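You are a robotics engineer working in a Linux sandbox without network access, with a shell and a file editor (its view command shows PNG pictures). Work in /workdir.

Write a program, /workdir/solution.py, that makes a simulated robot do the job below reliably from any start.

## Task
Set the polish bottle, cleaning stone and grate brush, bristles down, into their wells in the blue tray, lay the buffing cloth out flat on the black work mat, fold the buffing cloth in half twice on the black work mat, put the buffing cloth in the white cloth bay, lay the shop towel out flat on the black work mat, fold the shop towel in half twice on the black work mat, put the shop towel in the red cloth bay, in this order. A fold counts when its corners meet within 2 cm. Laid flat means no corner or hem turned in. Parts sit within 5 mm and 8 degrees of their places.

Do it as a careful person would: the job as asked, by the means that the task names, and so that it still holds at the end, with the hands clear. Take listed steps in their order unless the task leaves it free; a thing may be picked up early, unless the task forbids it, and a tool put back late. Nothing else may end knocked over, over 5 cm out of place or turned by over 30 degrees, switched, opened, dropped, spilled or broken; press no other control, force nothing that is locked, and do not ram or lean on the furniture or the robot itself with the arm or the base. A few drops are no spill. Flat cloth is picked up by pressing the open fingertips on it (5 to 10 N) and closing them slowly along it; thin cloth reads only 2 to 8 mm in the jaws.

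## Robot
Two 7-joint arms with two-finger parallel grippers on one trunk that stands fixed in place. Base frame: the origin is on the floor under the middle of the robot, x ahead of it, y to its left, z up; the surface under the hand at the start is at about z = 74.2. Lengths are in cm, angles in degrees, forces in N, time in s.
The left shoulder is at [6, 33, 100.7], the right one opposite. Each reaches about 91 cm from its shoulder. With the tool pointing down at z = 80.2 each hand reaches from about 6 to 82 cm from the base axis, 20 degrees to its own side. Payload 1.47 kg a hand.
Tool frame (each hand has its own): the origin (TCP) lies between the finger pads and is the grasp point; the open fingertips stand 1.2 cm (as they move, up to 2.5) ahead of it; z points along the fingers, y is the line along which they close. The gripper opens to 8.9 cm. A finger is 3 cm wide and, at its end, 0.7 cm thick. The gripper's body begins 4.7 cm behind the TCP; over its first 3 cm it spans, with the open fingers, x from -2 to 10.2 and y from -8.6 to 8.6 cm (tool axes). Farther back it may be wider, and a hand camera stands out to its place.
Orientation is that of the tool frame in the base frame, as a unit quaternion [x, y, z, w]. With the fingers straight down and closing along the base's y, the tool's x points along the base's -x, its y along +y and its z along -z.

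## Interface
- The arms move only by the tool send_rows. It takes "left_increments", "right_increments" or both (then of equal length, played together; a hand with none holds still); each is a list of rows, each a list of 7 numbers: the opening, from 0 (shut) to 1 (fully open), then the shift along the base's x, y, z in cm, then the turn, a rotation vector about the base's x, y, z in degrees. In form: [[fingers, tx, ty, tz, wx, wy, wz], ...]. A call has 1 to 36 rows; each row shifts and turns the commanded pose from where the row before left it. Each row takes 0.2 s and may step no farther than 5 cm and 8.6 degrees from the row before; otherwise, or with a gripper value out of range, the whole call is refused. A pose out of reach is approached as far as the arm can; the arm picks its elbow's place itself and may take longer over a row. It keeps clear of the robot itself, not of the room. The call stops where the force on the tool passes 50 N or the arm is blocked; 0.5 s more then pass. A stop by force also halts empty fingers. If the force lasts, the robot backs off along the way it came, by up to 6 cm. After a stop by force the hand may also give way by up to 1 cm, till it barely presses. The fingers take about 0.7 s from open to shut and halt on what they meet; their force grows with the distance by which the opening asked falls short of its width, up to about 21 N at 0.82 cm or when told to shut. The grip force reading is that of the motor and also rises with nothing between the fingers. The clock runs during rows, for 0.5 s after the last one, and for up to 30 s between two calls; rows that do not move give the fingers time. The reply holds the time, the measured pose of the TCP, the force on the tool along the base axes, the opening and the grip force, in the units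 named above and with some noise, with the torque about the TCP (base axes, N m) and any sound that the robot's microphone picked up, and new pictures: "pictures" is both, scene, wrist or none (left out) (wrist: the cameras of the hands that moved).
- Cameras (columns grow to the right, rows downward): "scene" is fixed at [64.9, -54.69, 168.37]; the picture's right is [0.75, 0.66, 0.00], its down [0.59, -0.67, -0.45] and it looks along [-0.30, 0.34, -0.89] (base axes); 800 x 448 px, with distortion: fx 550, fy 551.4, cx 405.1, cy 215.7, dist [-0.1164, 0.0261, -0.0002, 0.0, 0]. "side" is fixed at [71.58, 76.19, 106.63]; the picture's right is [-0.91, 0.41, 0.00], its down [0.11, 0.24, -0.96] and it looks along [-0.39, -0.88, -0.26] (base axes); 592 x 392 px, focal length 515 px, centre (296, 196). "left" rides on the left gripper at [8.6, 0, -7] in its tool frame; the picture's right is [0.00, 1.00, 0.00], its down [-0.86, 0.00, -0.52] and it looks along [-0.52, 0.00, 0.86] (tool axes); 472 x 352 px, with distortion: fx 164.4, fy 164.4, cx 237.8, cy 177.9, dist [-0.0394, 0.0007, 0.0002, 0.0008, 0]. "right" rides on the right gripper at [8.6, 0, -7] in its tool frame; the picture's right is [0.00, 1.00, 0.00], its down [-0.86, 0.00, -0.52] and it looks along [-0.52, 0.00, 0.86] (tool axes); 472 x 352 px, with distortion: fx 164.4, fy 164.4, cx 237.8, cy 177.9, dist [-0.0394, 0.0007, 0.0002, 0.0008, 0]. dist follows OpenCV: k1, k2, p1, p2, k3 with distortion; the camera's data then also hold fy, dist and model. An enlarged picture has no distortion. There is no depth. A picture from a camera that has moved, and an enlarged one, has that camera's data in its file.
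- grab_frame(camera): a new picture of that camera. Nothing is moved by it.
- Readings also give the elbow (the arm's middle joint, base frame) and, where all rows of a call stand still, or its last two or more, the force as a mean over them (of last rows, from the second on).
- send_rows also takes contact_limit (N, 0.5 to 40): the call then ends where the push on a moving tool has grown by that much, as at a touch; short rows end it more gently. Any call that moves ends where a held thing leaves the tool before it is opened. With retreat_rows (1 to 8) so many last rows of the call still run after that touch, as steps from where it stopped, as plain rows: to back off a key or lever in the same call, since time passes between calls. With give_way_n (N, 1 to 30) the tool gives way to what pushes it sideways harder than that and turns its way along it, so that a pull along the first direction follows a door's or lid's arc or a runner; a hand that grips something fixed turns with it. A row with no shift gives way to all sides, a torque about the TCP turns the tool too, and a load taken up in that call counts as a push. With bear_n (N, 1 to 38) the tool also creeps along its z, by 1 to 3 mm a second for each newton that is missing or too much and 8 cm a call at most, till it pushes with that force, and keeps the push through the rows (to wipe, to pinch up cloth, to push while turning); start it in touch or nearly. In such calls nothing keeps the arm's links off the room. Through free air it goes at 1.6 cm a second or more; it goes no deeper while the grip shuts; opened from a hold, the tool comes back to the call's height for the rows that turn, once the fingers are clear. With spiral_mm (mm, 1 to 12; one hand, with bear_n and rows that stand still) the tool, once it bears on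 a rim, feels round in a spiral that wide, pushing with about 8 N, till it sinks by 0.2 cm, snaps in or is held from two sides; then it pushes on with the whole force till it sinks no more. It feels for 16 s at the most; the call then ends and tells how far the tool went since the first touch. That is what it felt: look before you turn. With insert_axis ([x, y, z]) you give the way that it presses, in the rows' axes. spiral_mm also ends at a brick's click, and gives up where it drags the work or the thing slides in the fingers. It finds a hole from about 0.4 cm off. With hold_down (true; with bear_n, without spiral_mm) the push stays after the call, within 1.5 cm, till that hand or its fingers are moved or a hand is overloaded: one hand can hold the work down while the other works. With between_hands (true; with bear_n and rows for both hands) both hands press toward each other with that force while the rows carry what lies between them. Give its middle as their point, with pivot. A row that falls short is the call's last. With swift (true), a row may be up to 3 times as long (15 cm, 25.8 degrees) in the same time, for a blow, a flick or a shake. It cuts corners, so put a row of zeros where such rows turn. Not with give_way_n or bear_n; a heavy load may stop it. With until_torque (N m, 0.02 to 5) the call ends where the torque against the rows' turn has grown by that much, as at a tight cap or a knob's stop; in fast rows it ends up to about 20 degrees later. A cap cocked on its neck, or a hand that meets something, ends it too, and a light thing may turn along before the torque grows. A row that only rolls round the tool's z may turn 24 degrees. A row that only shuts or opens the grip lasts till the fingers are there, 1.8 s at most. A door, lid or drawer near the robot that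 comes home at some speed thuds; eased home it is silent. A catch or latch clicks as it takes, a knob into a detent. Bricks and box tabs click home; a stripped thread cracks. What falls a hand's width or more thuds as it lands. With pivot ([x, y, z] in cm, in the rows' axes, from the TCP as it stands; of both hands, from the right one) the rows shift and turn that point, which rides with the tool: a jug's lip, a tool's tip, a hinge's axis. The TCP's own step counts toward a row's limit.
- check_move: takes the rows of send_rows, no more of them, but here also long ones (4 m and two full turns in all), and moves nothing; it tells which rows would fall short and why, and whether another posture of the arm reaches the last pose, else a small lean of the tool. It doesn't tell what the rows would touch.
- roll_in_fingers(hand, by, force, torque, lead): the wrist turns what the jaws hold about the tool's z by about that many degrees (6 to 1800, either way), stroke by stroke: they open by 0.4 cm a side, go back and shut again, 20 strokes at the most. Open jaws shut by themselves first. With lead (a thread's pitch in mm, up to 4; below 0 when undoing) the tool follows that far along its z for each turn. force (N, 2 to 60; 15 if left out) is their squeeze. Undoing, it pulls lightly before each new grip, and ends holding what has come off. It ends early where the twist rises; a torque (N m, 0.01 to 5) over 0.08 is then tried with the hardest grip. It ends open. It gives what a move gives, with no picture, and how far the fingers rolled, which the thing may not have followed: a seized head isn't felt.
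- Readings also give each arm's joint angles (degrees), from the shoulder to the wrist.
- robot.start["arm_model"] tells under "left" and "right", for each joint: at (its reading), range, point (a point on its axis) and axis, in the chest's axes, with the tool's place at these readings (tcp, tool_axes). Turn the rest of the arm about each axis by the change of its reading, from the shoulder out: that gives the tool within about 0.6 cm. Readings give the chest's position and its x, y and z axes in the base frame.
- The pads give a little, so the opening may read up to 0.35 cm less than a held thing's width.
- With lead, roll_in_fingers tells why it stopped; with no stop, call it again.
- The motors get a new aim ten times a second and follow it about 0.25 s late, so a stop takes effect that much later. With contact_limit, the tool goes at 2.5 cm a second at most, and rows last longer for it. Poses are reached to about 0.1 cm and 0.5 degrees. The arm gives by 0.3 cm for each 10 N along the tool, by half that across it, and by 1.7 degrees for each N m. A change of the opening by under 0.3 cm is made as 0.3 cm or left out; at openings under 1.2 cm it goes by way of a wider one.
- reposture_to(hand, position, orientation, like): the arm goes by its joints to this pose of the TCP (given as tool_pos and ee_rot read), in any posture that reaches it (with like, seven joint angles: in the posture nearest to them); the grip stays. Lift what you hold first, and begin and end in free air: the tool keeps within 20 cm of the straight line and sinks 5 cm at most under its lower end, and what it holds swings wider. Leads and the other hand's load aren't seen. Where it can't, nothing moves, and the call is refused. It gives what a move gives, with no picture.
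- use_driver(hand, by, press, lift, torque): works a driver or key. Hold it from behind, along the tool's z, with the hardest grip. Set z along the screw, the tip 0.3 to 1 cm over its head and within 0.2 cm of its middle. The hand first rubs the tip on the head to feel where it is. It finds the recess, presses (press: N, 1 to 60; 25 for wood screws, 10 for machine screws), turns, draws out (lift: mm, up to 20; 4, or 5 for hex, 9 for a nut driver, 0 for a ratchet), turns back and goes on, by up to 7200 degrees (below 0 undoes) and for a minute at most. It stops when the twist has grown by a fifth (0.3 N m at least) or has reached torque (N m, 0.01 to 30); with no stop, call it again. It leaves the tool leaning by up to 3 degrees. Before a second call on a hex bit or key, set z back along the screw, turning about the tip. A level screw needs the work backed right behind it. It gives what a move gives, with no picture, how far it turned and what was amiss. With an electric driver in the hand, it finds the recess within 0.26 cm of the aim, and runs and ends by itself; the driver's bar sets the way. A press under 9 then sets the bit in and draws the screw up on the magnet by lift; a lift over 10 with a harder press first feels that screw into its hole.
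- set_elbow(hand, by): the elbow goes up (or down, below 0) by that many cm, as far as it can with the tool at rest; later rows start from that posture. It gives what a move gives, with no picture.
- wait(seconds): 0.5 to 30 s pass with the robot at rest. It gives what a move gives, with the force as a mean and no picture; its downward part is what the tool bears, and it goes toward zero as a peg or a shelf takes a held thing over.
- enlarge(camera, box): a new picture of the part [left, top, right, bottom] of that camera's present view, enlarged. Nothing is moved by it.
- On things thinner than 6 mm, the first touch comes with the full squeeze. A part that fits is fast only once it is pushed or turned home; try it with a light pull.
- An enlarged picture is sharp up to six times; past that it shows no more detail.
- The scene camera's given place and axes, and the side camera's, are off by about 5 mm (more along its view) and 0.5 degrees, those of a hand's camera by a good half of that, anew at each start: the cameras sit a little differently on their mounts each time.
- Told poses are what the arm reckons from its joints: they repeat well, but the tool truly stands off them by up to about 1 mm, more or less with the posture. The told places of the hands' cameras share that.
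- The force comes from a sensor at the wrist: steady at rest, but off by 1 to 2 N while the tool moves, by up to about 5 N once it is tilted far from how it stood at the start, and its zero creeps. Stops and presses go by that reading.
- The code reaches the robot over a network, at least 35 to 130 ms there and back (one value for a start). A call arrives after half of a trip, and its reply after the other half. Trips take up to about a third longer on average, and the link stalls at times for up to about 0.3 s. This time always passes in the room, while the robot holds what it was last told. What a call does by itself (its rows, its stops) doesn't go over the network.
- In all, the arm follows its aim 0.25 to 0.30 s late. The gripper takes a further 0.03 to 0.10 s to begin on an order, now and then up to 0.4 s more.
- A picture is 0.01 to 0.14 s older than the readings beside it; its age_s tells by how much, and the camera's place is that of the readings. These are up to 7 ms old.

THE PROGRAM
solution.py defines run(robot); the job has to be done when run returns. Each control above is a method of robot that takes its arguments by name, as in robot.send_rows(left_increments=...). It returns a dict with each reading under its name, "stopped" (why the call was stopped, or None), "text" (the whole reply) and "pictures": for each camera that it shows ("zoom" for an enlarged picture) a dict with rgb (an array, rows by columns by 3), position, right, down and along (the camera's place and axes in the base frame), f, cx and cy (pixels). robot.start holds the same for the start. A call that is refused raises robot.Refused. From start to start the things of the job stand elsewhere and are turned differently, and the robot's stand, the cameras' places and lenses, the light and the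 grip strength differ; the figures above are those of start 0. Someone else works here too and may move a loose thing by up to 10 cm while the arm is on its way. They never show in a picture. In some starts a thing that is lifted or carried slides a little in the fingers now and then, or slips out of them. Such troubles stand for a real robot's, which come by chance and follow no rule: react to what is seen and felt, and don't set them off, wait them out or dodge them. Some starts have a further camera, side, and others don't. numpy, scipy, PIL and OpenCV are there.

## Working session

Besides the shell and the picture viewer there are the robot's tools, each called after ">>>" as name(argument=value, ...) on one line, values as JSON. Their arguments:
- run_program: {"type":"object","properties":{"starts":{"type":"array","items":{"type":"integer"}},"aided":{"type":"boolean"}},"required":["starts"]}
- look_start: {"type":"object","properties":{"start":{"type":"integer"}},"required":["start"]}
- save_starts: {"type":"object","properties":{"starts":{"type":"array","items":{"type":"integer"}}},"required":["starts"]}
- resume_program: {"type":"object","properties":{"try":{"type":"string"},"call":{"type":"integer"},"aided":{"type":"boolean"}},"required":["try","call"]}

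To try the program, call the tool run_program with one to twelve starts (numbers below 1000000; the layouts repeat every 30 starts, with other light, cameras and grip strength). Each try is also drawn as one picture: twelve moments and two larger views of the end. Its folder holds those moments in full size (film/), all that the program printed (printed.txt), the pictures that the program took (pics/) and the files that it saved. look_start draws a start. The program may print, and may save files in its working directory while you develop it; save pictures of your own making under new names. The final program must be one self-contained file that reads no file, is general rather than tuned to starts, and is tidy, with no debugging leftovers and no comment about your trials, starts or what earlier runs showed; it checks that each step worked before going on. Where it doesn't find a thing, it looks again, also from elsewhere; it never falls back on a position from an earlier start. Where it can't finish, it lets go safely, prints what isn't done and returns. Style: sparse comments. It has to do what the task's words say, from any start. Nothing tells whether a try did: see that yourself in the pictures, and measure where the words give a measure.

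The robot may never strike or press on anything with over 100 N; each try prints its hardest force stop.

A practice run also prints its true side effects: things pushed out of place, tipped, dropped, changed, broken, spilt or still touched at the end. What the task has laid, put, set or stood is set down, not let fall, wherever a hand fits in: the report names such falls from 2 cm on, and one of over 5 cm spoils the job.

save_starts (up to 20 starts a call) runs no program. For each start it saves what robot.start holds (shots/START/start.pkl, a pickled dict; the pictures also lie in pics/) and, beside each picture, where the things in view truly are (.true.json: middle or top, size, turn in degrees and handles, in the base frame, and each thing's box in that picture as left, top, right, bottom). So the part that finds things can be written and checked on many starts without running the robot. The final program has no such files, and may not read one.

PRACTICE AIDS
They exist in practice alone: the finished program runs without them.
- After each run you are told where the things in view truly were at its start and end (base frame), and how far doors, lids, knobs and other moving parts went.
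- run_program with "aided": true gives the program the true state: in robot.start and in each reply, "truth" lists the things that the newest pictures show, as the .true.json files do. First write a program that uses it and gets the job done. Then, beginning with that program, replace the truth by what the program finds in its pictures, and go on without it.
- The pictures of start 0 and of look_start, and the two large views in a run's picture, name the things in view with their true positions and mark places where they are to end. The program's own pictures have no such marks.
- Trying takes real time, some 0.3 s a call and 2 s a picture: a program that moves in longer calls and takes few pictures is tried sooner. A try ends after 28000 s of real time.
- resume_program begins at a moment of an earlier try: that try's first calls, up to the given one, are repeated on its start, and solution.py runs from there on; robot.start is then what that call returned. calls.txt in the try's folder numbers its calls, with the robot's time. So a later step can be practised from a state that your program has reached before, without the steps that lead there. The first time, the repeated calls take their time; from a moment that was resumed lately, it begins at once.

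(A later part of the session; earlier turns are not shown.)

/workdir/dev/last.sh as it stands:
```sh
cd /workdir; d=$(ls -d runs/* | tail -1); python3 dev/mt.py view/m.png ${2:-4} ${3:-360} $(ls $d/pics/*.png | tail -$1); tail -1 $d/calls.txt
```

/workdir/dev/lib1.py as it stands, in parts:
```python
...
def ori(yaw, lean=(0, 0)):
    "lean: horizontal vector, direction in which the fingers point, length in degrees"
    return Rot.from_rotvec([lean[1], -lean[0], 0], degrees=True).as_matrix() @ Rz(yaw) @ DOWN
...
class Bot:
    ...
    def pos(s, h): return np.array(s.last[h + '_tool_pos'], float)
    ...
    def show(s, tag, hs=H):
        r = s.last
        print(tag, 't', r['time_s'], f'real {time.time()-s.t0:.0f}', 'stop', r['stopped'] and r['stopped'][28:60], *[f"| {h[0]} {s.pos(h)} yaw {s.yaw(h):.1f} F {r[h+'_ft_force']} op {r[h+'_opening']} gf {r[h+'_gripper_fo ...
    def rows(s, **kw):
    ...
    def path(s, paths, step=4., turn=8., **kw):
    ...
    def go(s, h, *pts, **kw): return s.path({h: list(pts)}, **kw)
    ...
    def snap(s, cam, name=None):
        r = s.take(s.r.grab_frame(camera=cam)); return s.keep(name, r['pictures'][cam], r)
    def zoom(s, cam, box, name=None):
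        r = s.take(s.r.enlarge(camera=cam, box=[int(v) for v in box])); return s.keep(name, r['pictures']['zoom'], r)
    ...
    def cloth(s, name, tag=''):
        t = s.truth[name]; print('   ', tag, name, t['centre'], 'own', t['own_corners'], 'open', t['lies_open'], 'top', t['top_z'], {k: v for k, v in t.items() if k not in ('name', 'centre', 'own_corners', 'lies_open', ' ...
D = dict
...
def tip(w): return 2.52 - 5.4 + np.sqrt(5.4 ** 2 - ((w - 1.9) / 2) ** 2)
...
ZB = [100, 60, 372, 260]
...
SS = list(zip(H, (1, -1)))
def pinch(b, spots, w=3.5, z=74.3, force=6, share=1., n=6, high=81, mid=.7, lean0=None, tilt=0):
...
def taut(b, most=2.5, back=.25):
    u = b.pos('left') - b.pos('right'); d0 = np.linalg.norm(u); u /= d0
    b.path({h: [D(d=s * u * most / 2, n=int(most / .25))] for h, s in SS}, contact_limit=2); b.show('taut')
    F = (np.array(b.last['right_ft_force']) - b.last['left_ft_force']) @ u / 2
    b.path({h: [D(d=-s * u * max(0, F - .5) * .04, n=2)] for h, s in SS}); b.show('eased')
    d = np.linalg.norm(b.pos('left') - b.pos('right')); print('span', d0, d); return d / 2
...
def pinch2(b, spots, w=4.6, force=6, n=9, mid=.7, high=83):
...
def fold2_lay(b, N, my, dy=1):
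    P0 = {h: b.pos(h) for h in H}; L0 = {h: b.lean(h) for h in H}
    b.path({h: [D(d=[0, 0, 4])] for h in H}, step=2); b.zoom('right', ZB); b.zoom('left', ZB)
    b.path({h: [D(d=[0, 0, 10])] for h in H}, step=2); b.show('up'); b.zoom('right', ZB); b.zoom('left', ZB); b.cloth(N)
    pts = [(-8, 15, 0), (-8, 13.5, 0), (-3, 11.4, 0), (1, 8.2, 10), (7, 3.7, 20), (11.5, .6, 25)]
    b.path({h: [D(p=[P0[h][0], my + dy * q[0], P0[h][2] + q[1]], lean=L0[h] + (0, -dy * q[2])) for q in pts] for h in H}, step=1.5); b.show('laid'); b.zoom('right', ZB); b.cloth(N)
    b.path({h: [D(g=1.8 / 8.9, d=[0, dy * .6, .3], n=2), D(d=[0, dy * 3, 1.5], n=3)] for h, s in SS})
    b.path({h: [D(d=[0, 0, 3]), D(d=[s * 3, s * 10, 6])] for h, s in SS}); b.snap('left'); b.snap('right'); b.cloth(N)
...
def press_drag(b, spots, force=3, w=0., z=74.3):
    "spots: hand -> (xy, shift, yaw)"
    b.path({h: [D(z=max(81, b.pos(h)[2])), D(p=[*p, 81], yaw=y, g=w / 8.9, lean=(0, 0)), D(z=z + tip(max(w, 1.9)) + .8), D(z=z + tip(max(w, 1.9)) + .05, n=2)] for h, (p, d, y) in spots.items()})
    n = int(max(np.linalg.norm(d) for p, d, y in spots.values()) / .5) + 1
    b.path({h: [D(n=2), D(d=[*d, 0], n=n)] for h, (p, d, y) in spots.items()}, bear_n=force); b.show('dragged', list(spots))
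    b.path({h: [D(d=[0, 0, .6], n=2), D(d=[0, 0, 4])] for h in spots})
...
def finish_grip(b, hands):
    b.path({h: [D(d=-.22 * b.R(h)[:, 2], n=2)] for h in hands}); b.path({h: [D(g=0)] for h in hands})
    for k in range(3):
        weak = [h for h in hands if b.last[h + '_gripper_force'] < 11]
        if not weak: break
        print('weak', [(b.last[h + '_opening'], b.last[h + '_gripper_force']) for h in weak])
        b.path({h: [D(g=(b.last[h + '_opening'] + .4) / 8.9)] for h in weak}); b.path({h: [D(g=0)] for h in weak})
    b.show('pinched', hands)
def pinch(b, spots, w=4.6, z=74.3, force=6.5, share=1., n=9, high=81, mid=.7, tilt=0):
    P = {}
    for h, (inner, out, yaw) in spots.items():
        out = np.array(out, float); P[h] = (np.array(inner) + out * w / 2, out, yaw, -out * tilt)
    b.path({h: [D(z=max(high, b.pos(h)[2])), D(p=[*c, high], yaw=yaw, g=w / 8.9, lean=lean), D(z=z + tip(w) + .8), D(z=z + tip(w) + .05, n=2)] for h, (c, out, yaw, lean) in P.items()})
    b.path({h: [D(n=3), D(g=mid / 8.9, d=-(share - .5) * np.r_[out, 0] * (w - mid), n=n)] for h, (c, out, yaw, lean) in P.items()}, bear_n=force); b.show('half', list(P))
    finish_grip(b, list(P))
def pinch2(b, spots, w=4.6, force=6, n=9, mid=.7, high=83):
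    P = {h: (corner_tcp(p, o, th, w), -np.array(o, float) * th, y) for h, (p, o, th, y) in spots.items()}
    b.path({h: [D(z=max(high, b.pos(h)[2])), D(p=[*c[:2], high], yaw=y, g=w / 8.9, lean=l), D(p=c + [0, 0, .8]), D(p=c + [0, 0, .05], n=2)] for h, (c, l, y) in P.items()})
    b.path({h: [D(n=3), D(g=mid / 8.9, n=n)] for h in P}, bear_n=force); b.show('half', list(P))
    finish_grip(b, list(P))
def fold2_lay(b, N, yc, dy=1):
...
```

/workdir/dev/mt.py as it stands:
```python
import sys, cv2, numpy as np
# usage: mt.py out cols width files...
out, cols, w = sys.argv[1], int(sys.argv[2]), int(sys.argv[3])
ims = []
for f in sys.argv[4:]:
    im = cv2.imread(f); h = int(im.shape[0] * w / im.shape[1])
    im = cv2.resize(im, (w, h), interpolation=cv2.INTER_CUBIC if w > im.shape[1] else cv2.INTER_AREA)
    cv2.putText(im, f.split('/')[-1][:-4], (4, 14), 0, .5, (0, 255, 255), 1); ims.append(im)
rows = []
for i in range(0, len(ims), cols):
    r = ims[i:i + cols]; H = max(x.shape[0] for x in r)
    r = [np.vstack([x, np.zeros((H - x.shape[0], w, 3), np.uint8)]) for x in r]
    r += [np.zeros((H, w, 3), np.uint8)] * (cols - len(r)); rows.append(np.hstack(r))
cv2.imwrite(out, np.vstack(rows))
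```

View /workdir/view/m.png

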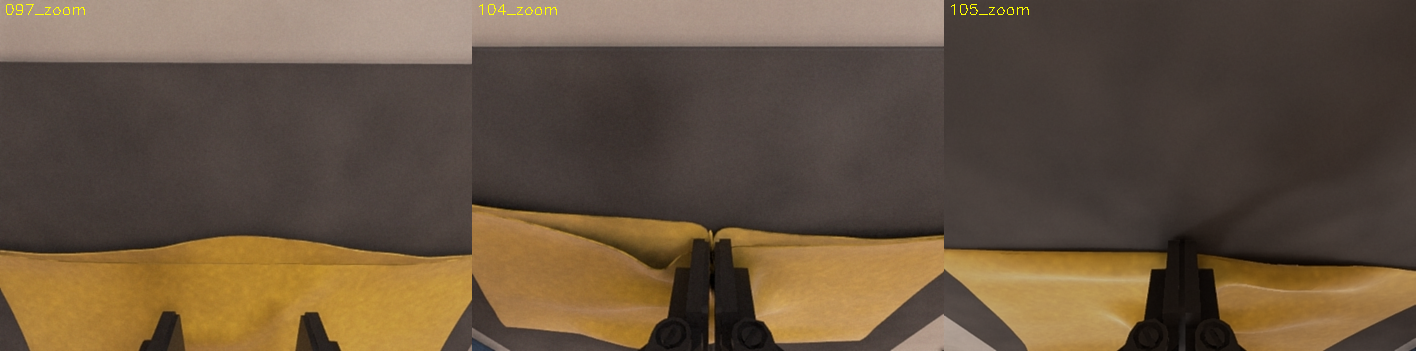

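View /workdir/runs/031_start8/film.png

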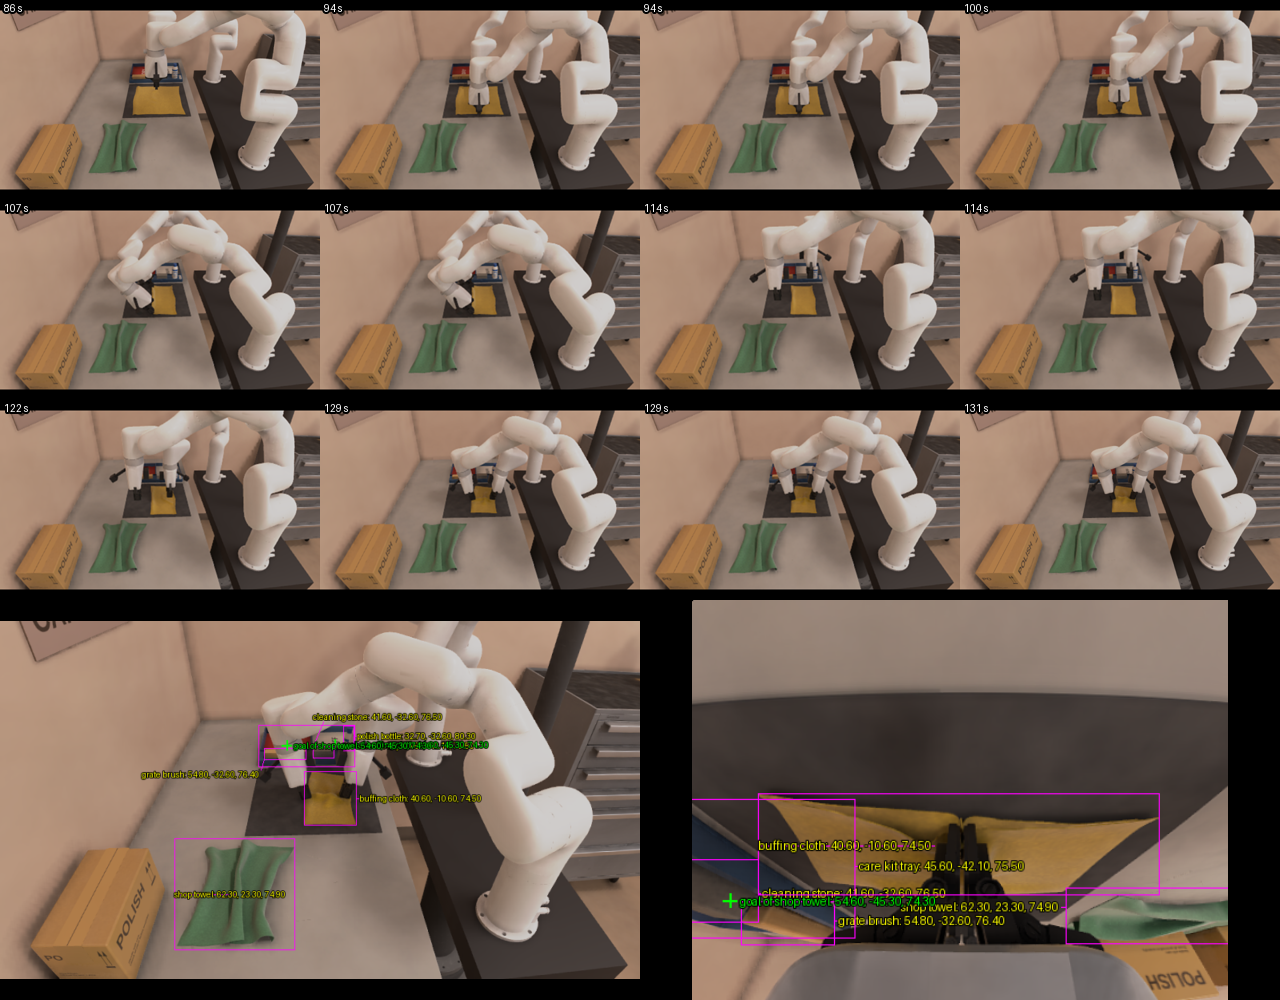

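```bash
cd /workdir; cat > dev/e18.py <<'E'
def run(robot):
    b = Bot(robot); N = 'buffing cloth'; my = -9.9; h = 'right'
    press_drag(b, {h: ([36.9, my], (1.2, 0), 0)}, force=2.5, z=74.4)
    b.go(h, D(p=[38.2, my, 80], g=.6))
    b.path({'left': [D(p=[54, -5, 90], yaw=180, lean=(-12, 0))], 'right': [D(p=[35, my, 86], lean=(12, 0))]})
    pinch2(b, {'left': ([47.9, my, 74.4], (1, 0), 14, 180), 'right': ([35.1, my, 74.3], (-1, 0), 14, 0)})
    b.zoom('right', ZB); b.zoom('left', ZB); b.cloth(N)
    if min(b.last[h + '_opening'] for h in H) < .1: return
    fold2_lay(b, N, 0)
E
cat dev/lib1.py dev/e18.py > solution.py
```

```text
(no output)
```

>>> resume_program(try="runs/030_start8", call=69, aided=true)

```text
start 8: the program ran to its end; ended at 162 s after 29 calls; force stops 0; side effects: none; picture: runs/032_start8/film.png
truly, at the start (base frame, cm): polish bottle middle [54.2, -4.1, 80.1], turned 105.0 degrees; cleaning stone middle [52.4, -17.3, 76.3], turned -41.0 degrees; grate brush middle [35.8, -12.0, 76.1], turned 14.0 degrees; buffing cloth middle [37.0, 22.6, 74.6], its own corners [[26.5, 36.2, 74.1], [28.3, 9.6, 74.1], [46.9, 9.1, 74.1], [46.5, 35.3, 74.1]], 62% lying open; black work mat top [45.6, -11.1, 74.2], turned -90.0 degrees; white cloth bay top [36.6, -45.3, 74.3], turned -90.0 degrees; shop towel middle [62.3, 23.3, 74.9], its own corners [[54.3, 36.2, 74.1], [50.6, 10.3, 74.2], [72.7, 11.2, 74.1], [72.6, 36.9, 74.1]], 61% lying open; red cloth bay top [54.6, -45.3, 74.3], turned -90.0 degrees; care kit tray middle [45.6, -42.1, 75.5], turned -90.0 degrees
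truly, at the end (base frame, cm): polish bottle middle [32.7, -32.6, 80.3], turned 105.0 degrees; cleaning stone middle [41.6, -32.6, 76.5], turned -89.0 degrees; grate brush middle [54.8, -32.6, 76.4], turned 90.0 degrees; buffing cloth middle [42.6, -6.5, 74.9], its own corners [[34.9, -12.3, 74.3], [37.2, -13.5, 74.7], [37.4, -15.2, 74.9], [36.0, -12.4, 74.3]], 30% lying open; black work mat top [45.6, -11.1, 74.2], turned -90.0 degrees; white cloth bay top [36.6, -45.3, 74.3], turned -90.0 degrees; shop towel middle [62.3, 23.3, 74.9], its own corners [[54.3, 36.2, 74.1], [50.6, 10.3, 74.2], [72.7, 11.2, 74.1], [72.6, 36.9, 74.1]], 61% lying open; red cloth bay top [54.6, -45.3, 74.3], turned -90.0 degrees; care kit tray middle [45.6, -42.1, 75.5], turned -90.0 degrees; polish carton middle [85.2, 34.1, 80.5], turned -88.0 degrees
dragged t 119.0 real 6 stop None | r [38.15 -9.95 76.79] yaw 0.2 F [-1.1, -0.4, 4.2] op 0.0 gf 16.8
half t 130.5 real 29 stop None | l [47.08 -9.92 77.12] yaw 179.7 F [-0.1, 1.1, 5.1] op 0.75 gf 3.9 | r [36.15 -9.71 77.16] yaw -0.1 F [0.5, 1.9, 6.7] op 0.75 gf 8.4
weak [(0.6, 2.1), (0.65, 5.7)]
weak [(0.36, 6.9)]
pinched t 147.0 real 80 stop None | l [47.03 -9.91 77.07] yaw 180.0 F [-0.1, -0.6, 2.4] op 0.29 gf 21.6 | r [36.05 -9.71 77.34] yaw -0.2 F [0.8, 0.1, 0.1] op 0.21 gf 21.2
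     buffing cloth [42.3, -10.3, 74.5] own [[34.9, 2.2, 74.7], [36.4, -22.1, 74.5], [35.6, -22.4, 75.4], [34.9, 1.3, 74.8]] open 0.46 top 76.4 {}
taut t 149.4 real 89 stop : the force on the tool changed  | l [47.16 -9.89 79.94] yaw 180.0 F [-0.8, 0.0, -0.1] op 0.21 gf 22.1 | r [35.73 -9.88 80.21] yaw -0.2 F [1.8, 0.0, -0.1] op 0.21 gf 21.6
eased t 150.4 real 91 stop None | l [47.14 -9.9  80.06] yaw 180.0 F [-0.8, 0.0, -0.1] op 0.21 gf 21.7 | r [35.74 -9.89 80.2 ] yaw -0.2 F [1.5, 0.0, 0.0] op 0.21 gf 22.4
span 11.06083631557759 11.400864002346488
up t 152.5 real 99 stop None | l [47.16 -9.91 91.21] yaw 180.0 F [-1.3, -0.2, 0.3] op 0.21 gf 21.8 | r [35.75 -9.89 91.53] yaw -0.2 F [2.0, -0.1, -0.2] op 0.21 gf 21.7
     buffing cloth [42.5, -10.1, 83.1] own [[35.3, -9.1, 76.8], [37.0, -12.4, 77.0], [37.5, -12.7, 74.8], [35.3, -9.6, 77.6]] open 0.1 top 90.6 {}
laid t 158.2 real 119 stop None | l [47.15 -0.08 77.71] yaw 179.5 F [-0.6, -0.3, 1.2] op 0.21 gf 21.8 | r [35.77 -0.06 77.8 ] yaw -0.1 F [1.3, 0.2, -0.4] op 0.21 gf 21.8
     buffing cloth [42.6, -6.6, 75.0] own [[34.9, -12.3, 74.3], [37.2, -13.4, 74.7], [37.4, -15.2, 74.9], [35.9, -12.4, 74.3]] open 0.28 top 77.0 {}
     buffing cloth [42.6, -6.5, 74.9] own [[34.9, -12.3, 74.3], [37.2, -13.5, 74.7], [37.4, -15.2, 74.9], [36.0, -12.4, 74.3]] open 0.3 top 76.7 {}
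```

```bash
cd /workdir; sh dev/last.sh 9 3 472
```

```text
98 161.7 s grab_frame
```

View /workdir/view/m.png

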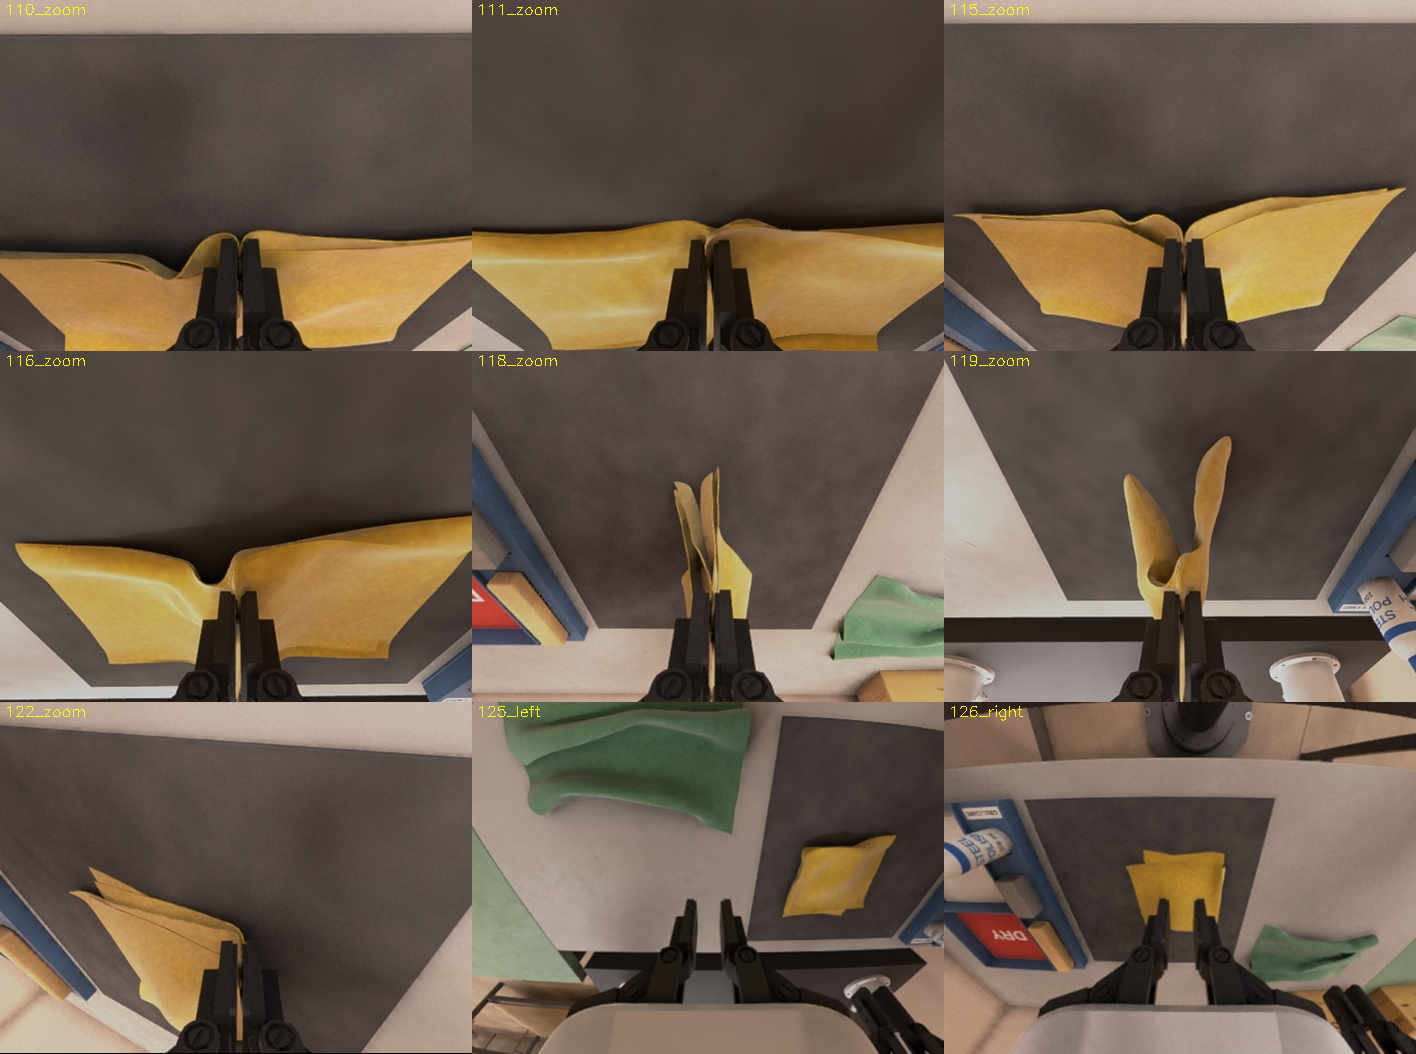

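```bash
cd /workdir; cat >> dev/lib1.py <<'E'
def tcp_for(P, lean, yaw, w, out, side=None):
    "TCP such that the tip of the finger opposite to `out` has its inner face at P; side: which edge of the finger (unit xy) or None for its middle"
    R = ori(yaw, lean); y = R[:, 1] * np.sign(R[:2, 1] @ out); q = R[:, 2] * tip(max(w, 1.9)) - y * w / 2
    if side is not None: q = q + 1.5 * R[:, 0] * np.sign(R[:2, 0] @ side)
    return np.array(P) - q
def plough2(b, spots, w=4.4, drop=.3, force=6, n=9, mid=.8, high=83, z=74.2, each=False):
    "spots: hand -> (inner pad xy, out, side, side lean, yaw)"
    def pose(h, w):
        p, out, side, th, yaw = spots[h]; out = np.array(out, float); side = np.array(side, float)
        lean = -out * min(np.degrees(drop / (w + .7)), 9) - side * th
        return tcp_for([*p, z + drop], lean, yaw, w, out, side if th else None), lean, yaw
    P = {h: pose(h, w) for h in spots}
    b.path({h: [D(z=max(high, b.pos(h)[2])), D(p=[*c[:2], high], yaw=y, g=w / 8.9, lean=l), D(p=c + [0, 0, .8]), D(p=c + [0, 0, .05], n=2)] for h, (c, l, y) in P.items()}); b.show('at', list(P))
    ws = np.linspace(w, mid, n + 1); rows = {}
    for h in spots:
        Q = [pose(h, v) for v in ws]
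        rows[h] = [D(n=3)] + [D(d=[*(Q[i + 1][0] - Q[i][0])[:2], 0], lean=Q[i + 1][1], g=ws[i + 1] / 8.9) for i in range(n)]
    if each:
        for i in range(0, n + 1, 3):
            b.path({h: v[i:i + 3] for h, v in rows.items()}, bear_n=force)
            for h in spots: b.zoom(h, ZB)
    else: b.path(rows, bear_n=force)
    b.show('half', list(P))
    finish_grip(b, list(P))
E
cat > dev/e22.py <<'E'
def run(robot):
    b = Bot(robot); N = 'buffing cloth'; b.snap('right'); b.cloth(N)
    c = np.array(b.truth[N]['own_corners'])[:, :2]; yl = (c[0, 1] + c[3, 1]) / 2; yr = (c[1, 1] + c[2, 1]) / 2
    b.path({'left': [D(p=[45, 25, 95]), D(p=[33, 15, 92], yaw=0, lean=(12, 0))], 'right': [D(p=[45, -15, 95]), D(p=[51, -8, 92], yaw=-180, lean=(-12, 0))]}); b.show('turned')
    plough2(b, {'left': ([36.0, yl - 3.2], (0, 1), (-1, 0), 10, 0), 'right': ([48.0, yl - 3.2], (0, 1), (1, 0), 10, -180)})
    b.zoom('right', ZB); b.zoom('left', ZB); b.cloth(N)
    if min(b.last[h + '_opening'] for h in H) < .1: return
    b.path({h: [D(d=[0, 0, 3])] for h in H}, step=2); taut(b, 1.5); b.zoom('right', ZB); b.zoom('left', ZB); b.cloth(N)
    X = {h: b.pos(h)[0] for h in H}; L = {h: b.lean(h) * (1, 0) for h in H}; ym = (yl + yr) / 2
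    b.path({h: [D(p=[X[h], y, z], lean=L[h]) for y, z in ((yl - 5, 84), (ym + 2, 88.5), (ym - 4, 87), (yr + 4, 81))] for h in H}, step=2); b.show('over'); b.zoom('right', ZB); b.zoom('left', ZB); b.cloth(N)
E
cat dev/lib1.py dev/e22.py > solution.py
```

```text
(no output)
```

>>> resume_program(try="runs/030_start8", call=69, aided=true)

```text
start 8: the program ran to its end; ended at 130 s after 8 calls; force stops 0; side effects: buff cloth is still touched; picture: runs/033_start8/film.png
truly, at the start (base frame, cm): polish bottle middle [54.2, -4.1, 80.1], turned 105.0 degrees; cleaning stone middle [52.4, -17.3, 76.3], turned -41.0 degrees; grate brush middle [35.8, -12.0, 76.1], turned 14.0 degrees; buffing cloth middle [37.0, 22.6, 74.6], its own corners [[26.5, 36.2, 74.1], [28.3, 9.6, 74.1], [46.9, 9.1, 74.1], [46.5, 35.3, 74.1]], 62% lying open; black work mat top [45.6, -11.1, 74.2], turned -90.0 degrees; white cloth bay top [36.6, -45.3, 74.3], turned -90.0 degrees; shop towel middle [62.3, 23.3, 74.9], its own corners [[54.3, 36.2, 74.1], [50.6, 10.3, 74.2], [72.7, 11.2, 74.1], [72.6, 36.9, 74.1]], 61% lying open; red cloth bay top [54.6, -45.3, 74.3], turned -90.0 degrees; care kit tray middle [45.6, -42.1, 75.5], turned -90.0 degrees
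truly, at the end (base frame, cm): polish bottle middle [32.7, -32.6, 80.3], turned 105.0 degrees; cleaning stone middle [41.6, -32.6, 76.5], turned -89.0 degrees; grate brush middle [54.8, -32.6, 76.4], turned 90.0 degrees; buffing cloth middle [41.6, -10.3, 74.4], its own corners [[35.0, 1.2, 74.4], [34.4, -23.2, 74.9], [35.1, -23.8, 74.6], [35.4, 2.0, 74.2]], 49% lying open; black work mat top [45.6, -11.1, 74.2], turned -90.0 degrees; white cloth bay top [36.6, -45.3, 74.3], turned -90.0 degrees; shop towel middle [62.3, 23.3, 74.9], its own corners [[54.3, 36.2, 74.1], [50.6, 10.3, 74.2], [72.7, 11.2, 74.1], [72.6, 36.9, 74.1]], 61% lying open; red cloth bay top [54.6, -45.3, 74.3], turned -90.0 degrees; care kit tray middle [45.6, -42.1, 75.5], turned -90.0 degrees
     buffing cloth [41.8, -10.2, 74.4] own [[35.1, 4.4, 74.7], [35.1, -23.7, 75.1], [35.3, -23.8, 75.0], [35.3, 3.5, 74.6]] open 0.53 top 75.4 {}
turned t 122.6 real 4 stop None | l [33.   14.95 92.04] yaw -0.3 F [0.1, 0.7, -0.1] op 1.56 gf 0.0 | r [51.04 -8.04 92.04] yaw -179.8 F [0.3, -0.1, -0.3] op 5.33 gf 0.1
at t 125.0 real 7 stop None | l [37.07  3.17 77.03] yaw 0.2 F [0.0, 0.6, 0.1] op 4.37 gf 0.1 | r [46.89  3.09 77.01] yaw -180.0 F [0.3, -0.1, -0.1] op 4.45 gf 0.0
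half t 128.0 real 14 stop None | l [37.08  1.65 77.11] yaw -0.0 F [0.2, 1.9, 3.9] op 0.6 gf 0.4 | r [46.83  1.95 77.03] yaw -180.0 F [-0.3, 4.7, 5.0] op 0.81 gf 1.4
pinched t 130.0 real 18 stop None | l [36.98  1.62 77.23] yaw 0.0 F [0.1, 0.4, 1.0] op 0.16 gf 22.6 | r [46.84  1.68 76.93] yaw -180.0 F [0.5, 1.8, 2.4] op 0.0 gf 17.4
     buffing cloth [41.6, -10.3, 74.4] own [[35.0, 1.2, 74.4], [34.4, -23.2, 74.9], [35.1, -23.8, 74.6], [35.4, 2.0, 74.2]] open 0.49 top 75.9 {}
```

```bash
cd /workdir; sh dev/last.sh 6 2 600
```

```text
77 130.0 s enlarge
```

View /workdir/view/m.png

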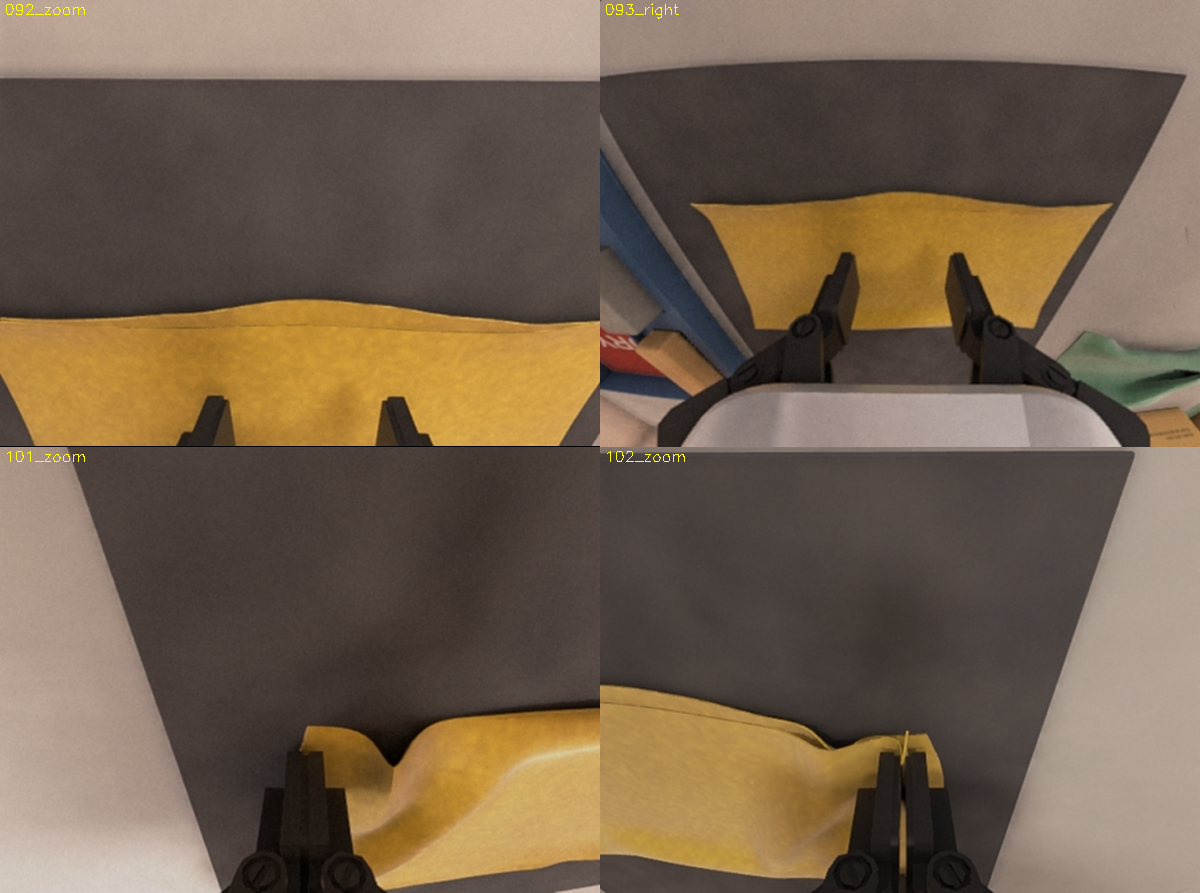

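```bash
cd /workdir; cat > dev/e23.py <<'E'
def run(robot):
    b = Bot(robot); N = 'buffing cloth'; b.snap('right'); b.cloth(N)
    c = np.array(b.truth[N]['own_corners'])[:, :2]; yl = (c[0, 1] + c[3, 1]) / 2; yr = (c[1, 1] + c[2, 1]) / 2
    b.path({'left': [D(p=[45, 25, 95]), D(p=[36, 8, 88], yaw=0)], 'right': [D(p=[36, -15, 90]), D(p=[36, -22, 88], yaw=0)]})
    pinch(b, {'left': ([36.6, yl - 3.3], (0, 1), 0)}, w=4.4, tilt=1.2, z=74.25)
    pinch(b, {'right': ([36.8, yr + 5.2], (0, -1), 0)}, w=4.4, force=10, z=74.35)
    b.zoom('left', ZB); b.zoom('right', ZB); b.cloth(N)
    b.path({h: [D(d=[0, -s * 1.5, 5])] for h, s in SS}, step=2); b.show('up'); b.zoom('left', ZB); b.zoom('right', ZB); b.cloth(N)
E
cat dev/lib1.py dev/e23.py > solution.py
```

```text
(no output)
```

>>> resume_program(try="runs/030_start8", call=69, aided=true)

```text
start 8: the program ran to its end; ended at 138 s after 15 calls; force stops 0; side effects: buff cloth is still touched; picture: runs/034_start8/film.png
truly, at the start (base frame, cm): polish bottle middle [54.2, -4.1, 80.1], turned 105.0 degrees; cleaning stone middle [52.4, -17.3, 76.3], turned -41.0 degrees; grate brush middle [35.8, -12.0, 76.1], turned 14.0 degrees; buffing cloth middle [37.0, 22.6, 74.6], its own corners [[26.5, 36.2, 74.1], [28.3, 9.6, 74.1], [46.9, 9.1, 74.1], [46.5, 35.3, 74.1]], 62% lying open; black work mat top [45.6, -11.1, 74.2], turned -90.0 degrees; white cloth bay top [36.6, -45.3, 74.3], turned -90.0 degrees; shop towel middle [62.3, 23.3, 74.9], its own corners [[54.3, 36.2, 74.1], [50.6, 10.3, 74.2], [72.7, 11.2, 74.1], [72.6, 36.9, 74.1]], 61% lying open; red cloth bay top [54.6, -45.3, 74.3], turned -90.0 degrees; care kit tray middle [45.6, -42.1, 75.5], turned -90.0 degrees
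truly, at the end (base frame, cm): polish bottle middle [32.7, -32.6, 80.3], turned 105.0 degrees; cleaning stone middle [41.6, -32.6, 76.5], turned -89.0 degrees; grate brush middle [54.8, -32.6, 76.4], turned 90.0 degrees; buffing cloth middle [41.6, -10.0, 75.5], its own corners [[35.0, -0.6, 79.3], [34.7, -17.8, 78.0], [35.6, -23.8, 75.3], [35.8, 3.3, 75.2]], 48% lying open; black work mat top [45.6, -11.1, 74.2], turned -90.0 degrees; white cloth bay top [36.6, -45.3, 74.3], turned -90.0 degrees; shop towel middle [62.3, 23.3, 74.9], its own corners [[54.3, 36.2, 74.1], [50.6, 10.3, 74.2], [72.7, 11.2, 74.1], [72.6, 36.9, 74.1]], 61% lying open; red cloth bay top [54.6, -45.3, 74.3], turned -90.0 degrees; care kit tray middle [45.6, -42.1, 75.5], turned -90.0 degrees
     buffing cloth [41.8, -10.2, 74.4] own [[35.1, 4.4, 74.7], [35.1, -23.7, 75.1], [35.3, -23.8, 75.0], [35.3, 3.5, 74.6]] open 0.53 top 75.4 {}
half t 127.1 real 12 stop None | l [36.63  1.01 76.83] yaw 0.1 F [0.2, 2.8, 5.7] op 0.47 gf 3.6
pinched t 129.6 real 17 stop None | l [36.56  0.94 76.84] yaw -0.0 F [0.2, 0.5, 2.3] op 0.21 gf 18.8
half t 134.4 real 27 stop None | r [ 36.99 -18.9   76.85] yaw 0.0 F [0.5, -3.4, 8.9] op 0.52 gf 2.1
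pinched t 136.4 real 32 stop None | r [ 36.82 -18.81  76.84] yaw 0.0 F [0.9, -0.8, 2.7] op 0.21 gf 22.2
     buffing cloth [41.7, -10.0, 74.4] own [[35.0, 0.9, 74.3], [34.8, -20.2, 74.4], [35.1, -23.8, 74.6], [35.3, 3.1, 74.4]] open 0.51 top 75.8 {}
up t 137.7 real 36 stop None | l [36.58 -0.54 81.79] yaw 0.1 F [0.4, 0.2, 0.0] op 0.21 gf 19.6 | r [ 36.78 -17.28  81.78] yaw 0.0 F [0.6, -0.1, 0.1] op 0.21 gf 21.6
     buffing cloth [41.6, -10.0, 75.5] own [[35.0, -0.6, 79.3], [34.7, -17.8, 78.0], [35.6, -23.8, 75.3], [35.8, 3.3, 75.2]] open 0.48 top 80.6 {}
```

```bash
cd /workdir; sh dev/last.sh 4 2 600
```

```text
84 137.8 s enlarge
```

View /workdir/view/m.png

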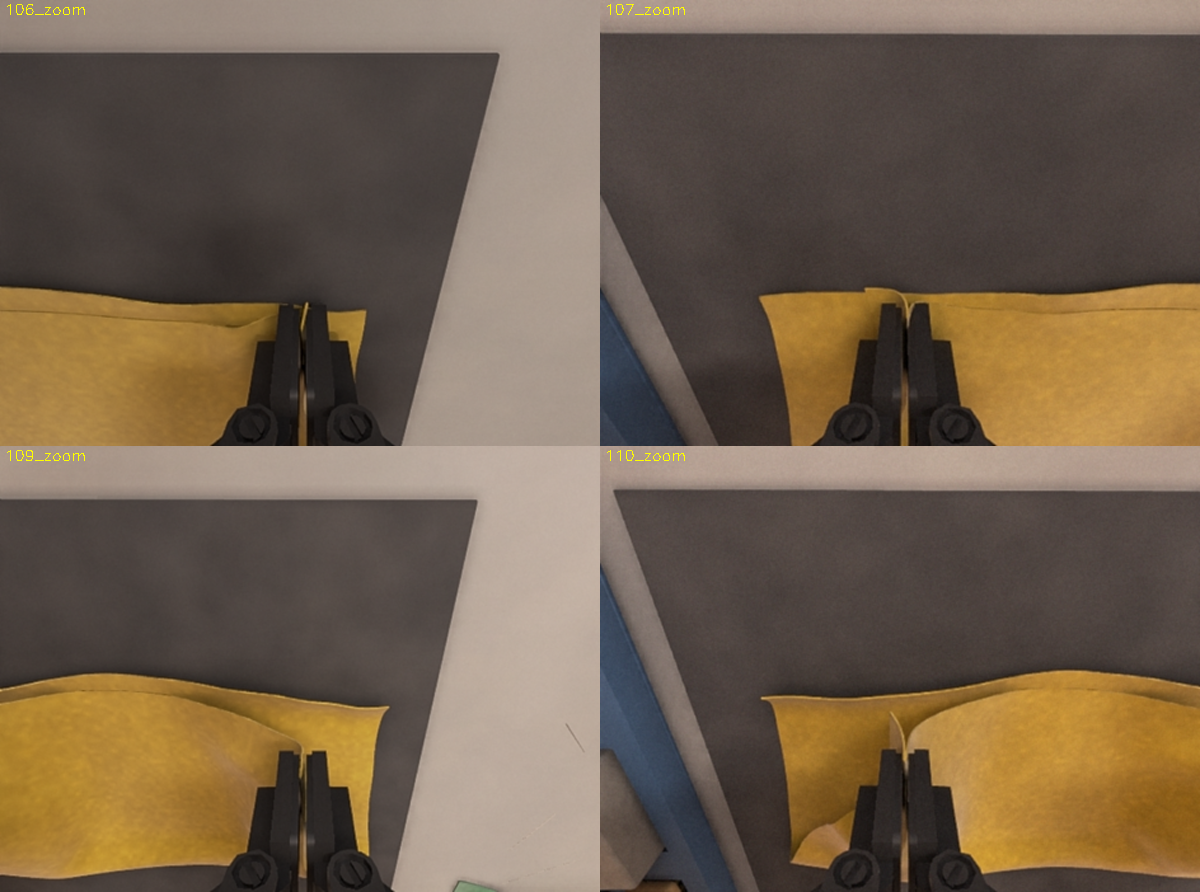

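```bash
cd /workdir; cat > dev/e23.py <<'E'
def run(robot):
    b = Bot(robot); N = 'buffing cloth'; h = 'right'
    b.path({'left': [D(p=[45, 25, 95])]})
    for name, p in (('mat', (31, -10)), ('two', (42, -10)), ('two b', (42, -10.9)), ('mat', (54, -10)), ('one', (33.7, -10))):
        b.go(h, D(z=80), D(p=[*p, 80], yaw=0, g=0), D(z=77.6)); out = []
        for z in np.arange(77.3, 76.15, -.1):
            b.go(h, D(p=[*p, z]), D(n=2)); out.append((round(b.pos(h)[2], 2), b.last[h + '_ft_force'][2]))
            if out[-1][1] > 14: break
        print(name, [(float(a), c) for a, c in out])
    b.go(h, D(z=80))
E
cat dev/lib1.py dev/e23.py > solution.py
```

```text
(no output)
```

>>> resume_program(try="runs/030_start8", call=69, aided=true)

```text
start 8: the program ran to its end; ended at 184 s after 55 calls; force stops 0; side effects: none; picture: runs/035_start8/film.png
truly, at the start (base frame, cm): polish bottle middle [54.2, -4.1, 80.1], turned 105.0 degrees; cleaning stone middle [52.4, -17.3, 76.3], turned -41.0 degrees; grate brush middle [35.8, -12.0, 76.1], turned 14.0 degrees; buffing cloth middle [37.0, 22.6, 74.6], its own corners [[26.5, 36.2, 74.1], [28.3, 9.6, 74.1], [46.9, 9.1, 74.1], [46.5, 35.3, 74.1]], 62% lying open; black work mat top [45.6, -11.1, 74.2], turned -90.0 degrees; white cloth bay top [36.6, -45.3, 74.3], turned -90.0 degrees; shop towel middle [62.3, 23.3, 74.9], its own corners [[54.3, 36.2, 74.1], [50.6, 10.3, 74.2], [72.7, 11.2, 74.1], [72.6, 36.9, 74.1]], 61% lying open; red cloth bay top [54.6, -45.3, 74.3], turned -90.0 degrees; care kit tray middle [45.6, -42.1, 75.5], turned -90.0 degrees
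truly, at the end (base frame, cm): polish bottle middle [32.7, -32.6, 80.3], turned 105.0 degrees; cleaning stone middle [41.6, -32.6, 76.5], turned -89.0 degrees; grate brush middle [54.8, -32.6, 76.4], turned 90.0 degrees; buffing cloth middle [41.8, -10.1, 74.4], its own corners [[35.1, 4.4, 74.7], [35.1, -23.7, 75.1], [35.2, -23.8, 74.9], [35.3, 3.5, 74.6]], 53% lying open; black work mat top [45.6, -11.1, 74.2], turned -90.0 degrees; white cloth bay top [36.6, -45.3, 74.3], turned -90.0 degrees; shop towel middle [62.3, 23.3, 74.9], its own corners [[54.3, 36.2, 74.1], [50.6, 10.3, 74.2], [72.7, 11.2, 74.1], [72.6, 36.9, 74.1]], 61% lying open; red cloth bay top [54.6, -45.3, 74.3], turned -90.0 degrees; care kit tray middle [45.6, -42.1, 75.5], turned -90.0 degrees; polish carton middle [85.2, 34.1, 80.5], turned -88.0 degrees
mat [(77.24, 0.1), (77.24, -0.1), (77.04, 0.0), (77.04, 0.1), (76.85, 0.1), (76.85, 0.0), (76.65, -0.1), (76.66, -0.2), (76.63, 11.9), (76.63, 25.9)]
two [(77.31, -0.1), (77.22, -0.1), (77.11, 0.0), (76.99, -0.1), (76.92, 0.0), (76.8, 0.6), (76.78, 3.1), (76.77, 6.9), (76.76, 15.7)]
two b [(77.26, 0.0), (77.25, 0.1), (77.04, 0.1), (77.04, 0.1), (76.95, 0.1), (76.8, 1.4), (76.79, 3.0), (76.78, 9.0), (76.77, 16.2)]
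mat [(77.3, 0.1), (77.31, 0.1), (77.11, 0.2), (76.93, 0.2), (76.95, 0.2), (76.77, 0.2), (76.68, 0.1), (76.63, 1.1), (76.63, 2.6), (76.62, 8.2), (76.62, 15.4)]
one [(77.28, 0.1), (77.26, -0.1), (77.07, 0.1), (76.97, 0.1), (76.97, 0.1), (76.78, 0.4), (76.75, 2.6), (76.74, 6.2), (76.73, 14.9)]
```

```bash
cd /workdir; cat >> dev/lib1.py <<'E'
def plough2(b, spots, w=4.4, drop=.16, force=6, n=9, mid=.7, high=83, z=74.1, each=False, most=3.5):
    "spots: hand -> (inner pad xy, out, side, side lean, yaw)"
    def pose(h, w):
        p, out, side, th, yaw = spots[h]; out = np.array(out, float); side = np.array(side, float)
        dr = drop[h] if isinstance(drop, dict) else drop
        lean = -out * min(np.degrees(dr / (w + .7)), most) - side * th
        return tcp_for([*p, z + dr], lean, yaw, w, out, side if th else None), lean, yaw
    def tell(tag):
        b.show(tag, list(spots))
        for h in spots:
            out = np.array(spots[h][1], float); T = np.array(b.last[h + '_wrist_torque']) - T0[h]; F = np.array(b.last[h + '_ft_force']) - F0[h]
            T = T - np.cross(b.R(h)[:, 2] * .025, F)
            print('     tilt', round(-b.lean(h) @ out, 2), 'cop toward outer', round(100 * (T[0] * out[1] - T[1] * out[0]) / max(F[2], 1), 2), 'F', F)
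    P = {h: pose(h, w) for h in spots}
    b.path({h: [D(z=max(high, b.pos(h)[2])), D(p=[*c[:2], high], yaw=y, g=w / 8.9, lean=l), D(p=c + [0, 0, .8])] for h, (c, l, y) in P.items()})
    b.path({h: [D(p=c + [0, 0, .25], yaw=y, lean=l, n=2), D(n=2)] for h, (c, l, y) in P.items()})
    T0 = {h: np.array(b.last[h + '_wrist_torque']) for h in spots}; F0 = {h: np.array(b.last[h + '_ft_force']) for h in spots}; tell('at')
    ws = np.linspace(w, mid, n + 1); rows = {}
    for h in spots:
        Q = [pose(h, v) for v in ws]
        rows[h] = [D(n=3)] + [D(d=[*(Q[i + 1][0] - Q[i][0])[:2], 0], lean=Q[i + 1][1], g=ws[i + 1] / 8.9) for i in range(n)]
    if each:
        for i, j in ((0, 1), (1, 4), (4, 7), (7, 20)):
            b.path({h: v[i:j] + [D(n=2)] for h, v in rows.items()}, bear_n=force); tell('step')
            for h in spots: b.zoom(h, ZB)
    else: b.path(rows, bear_n=force)
    tell('half')
    finish_grip(b, list(P))
E
cat > dev/e23.py <<'E'
def run(robot):
    b = Bot(robot); N = 'buffing cloth'; b.snap('right'); b.cloth(N)
    c = np.array(b.truth[N]['own_corners'])[:, :2]; yl = (c[0, 1] + c[3, 1]) / 2; yr = (c[1, 1] + c[2, 1]) / 2
    b.path({'left': [D(p=[45, 25, 95]), D(p=[36, 8, 88], yaw=0)], 'right': [D(p=[36, -15, 90]), D(p=[36, -22, 88], yaw=0)]})
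    plough2(b, {'left': ([36.6, yl - 3.3], (0, 1), (-1, 0), 0, 0), 'right': ([36.6, yr + 3.5], (0, -1), (-1, 0), 0, 0)}, w=4.6, drop={'left': .15, 'right': .18}, each=True)
    b.zoom('left', ZB); b.zoom('right', ZB); b.cloth(N)
    b.path({h: [D(d=[0, -s * 1.5, 5])] for h, s in SS}, step=2); b.show('up'); b.zoom('left', ZB); b.zoom('right', ZB); b.cloth(N)
E
cat dev/lib1.py dev/e23.py > solution.py
```

```text
(no output)
```

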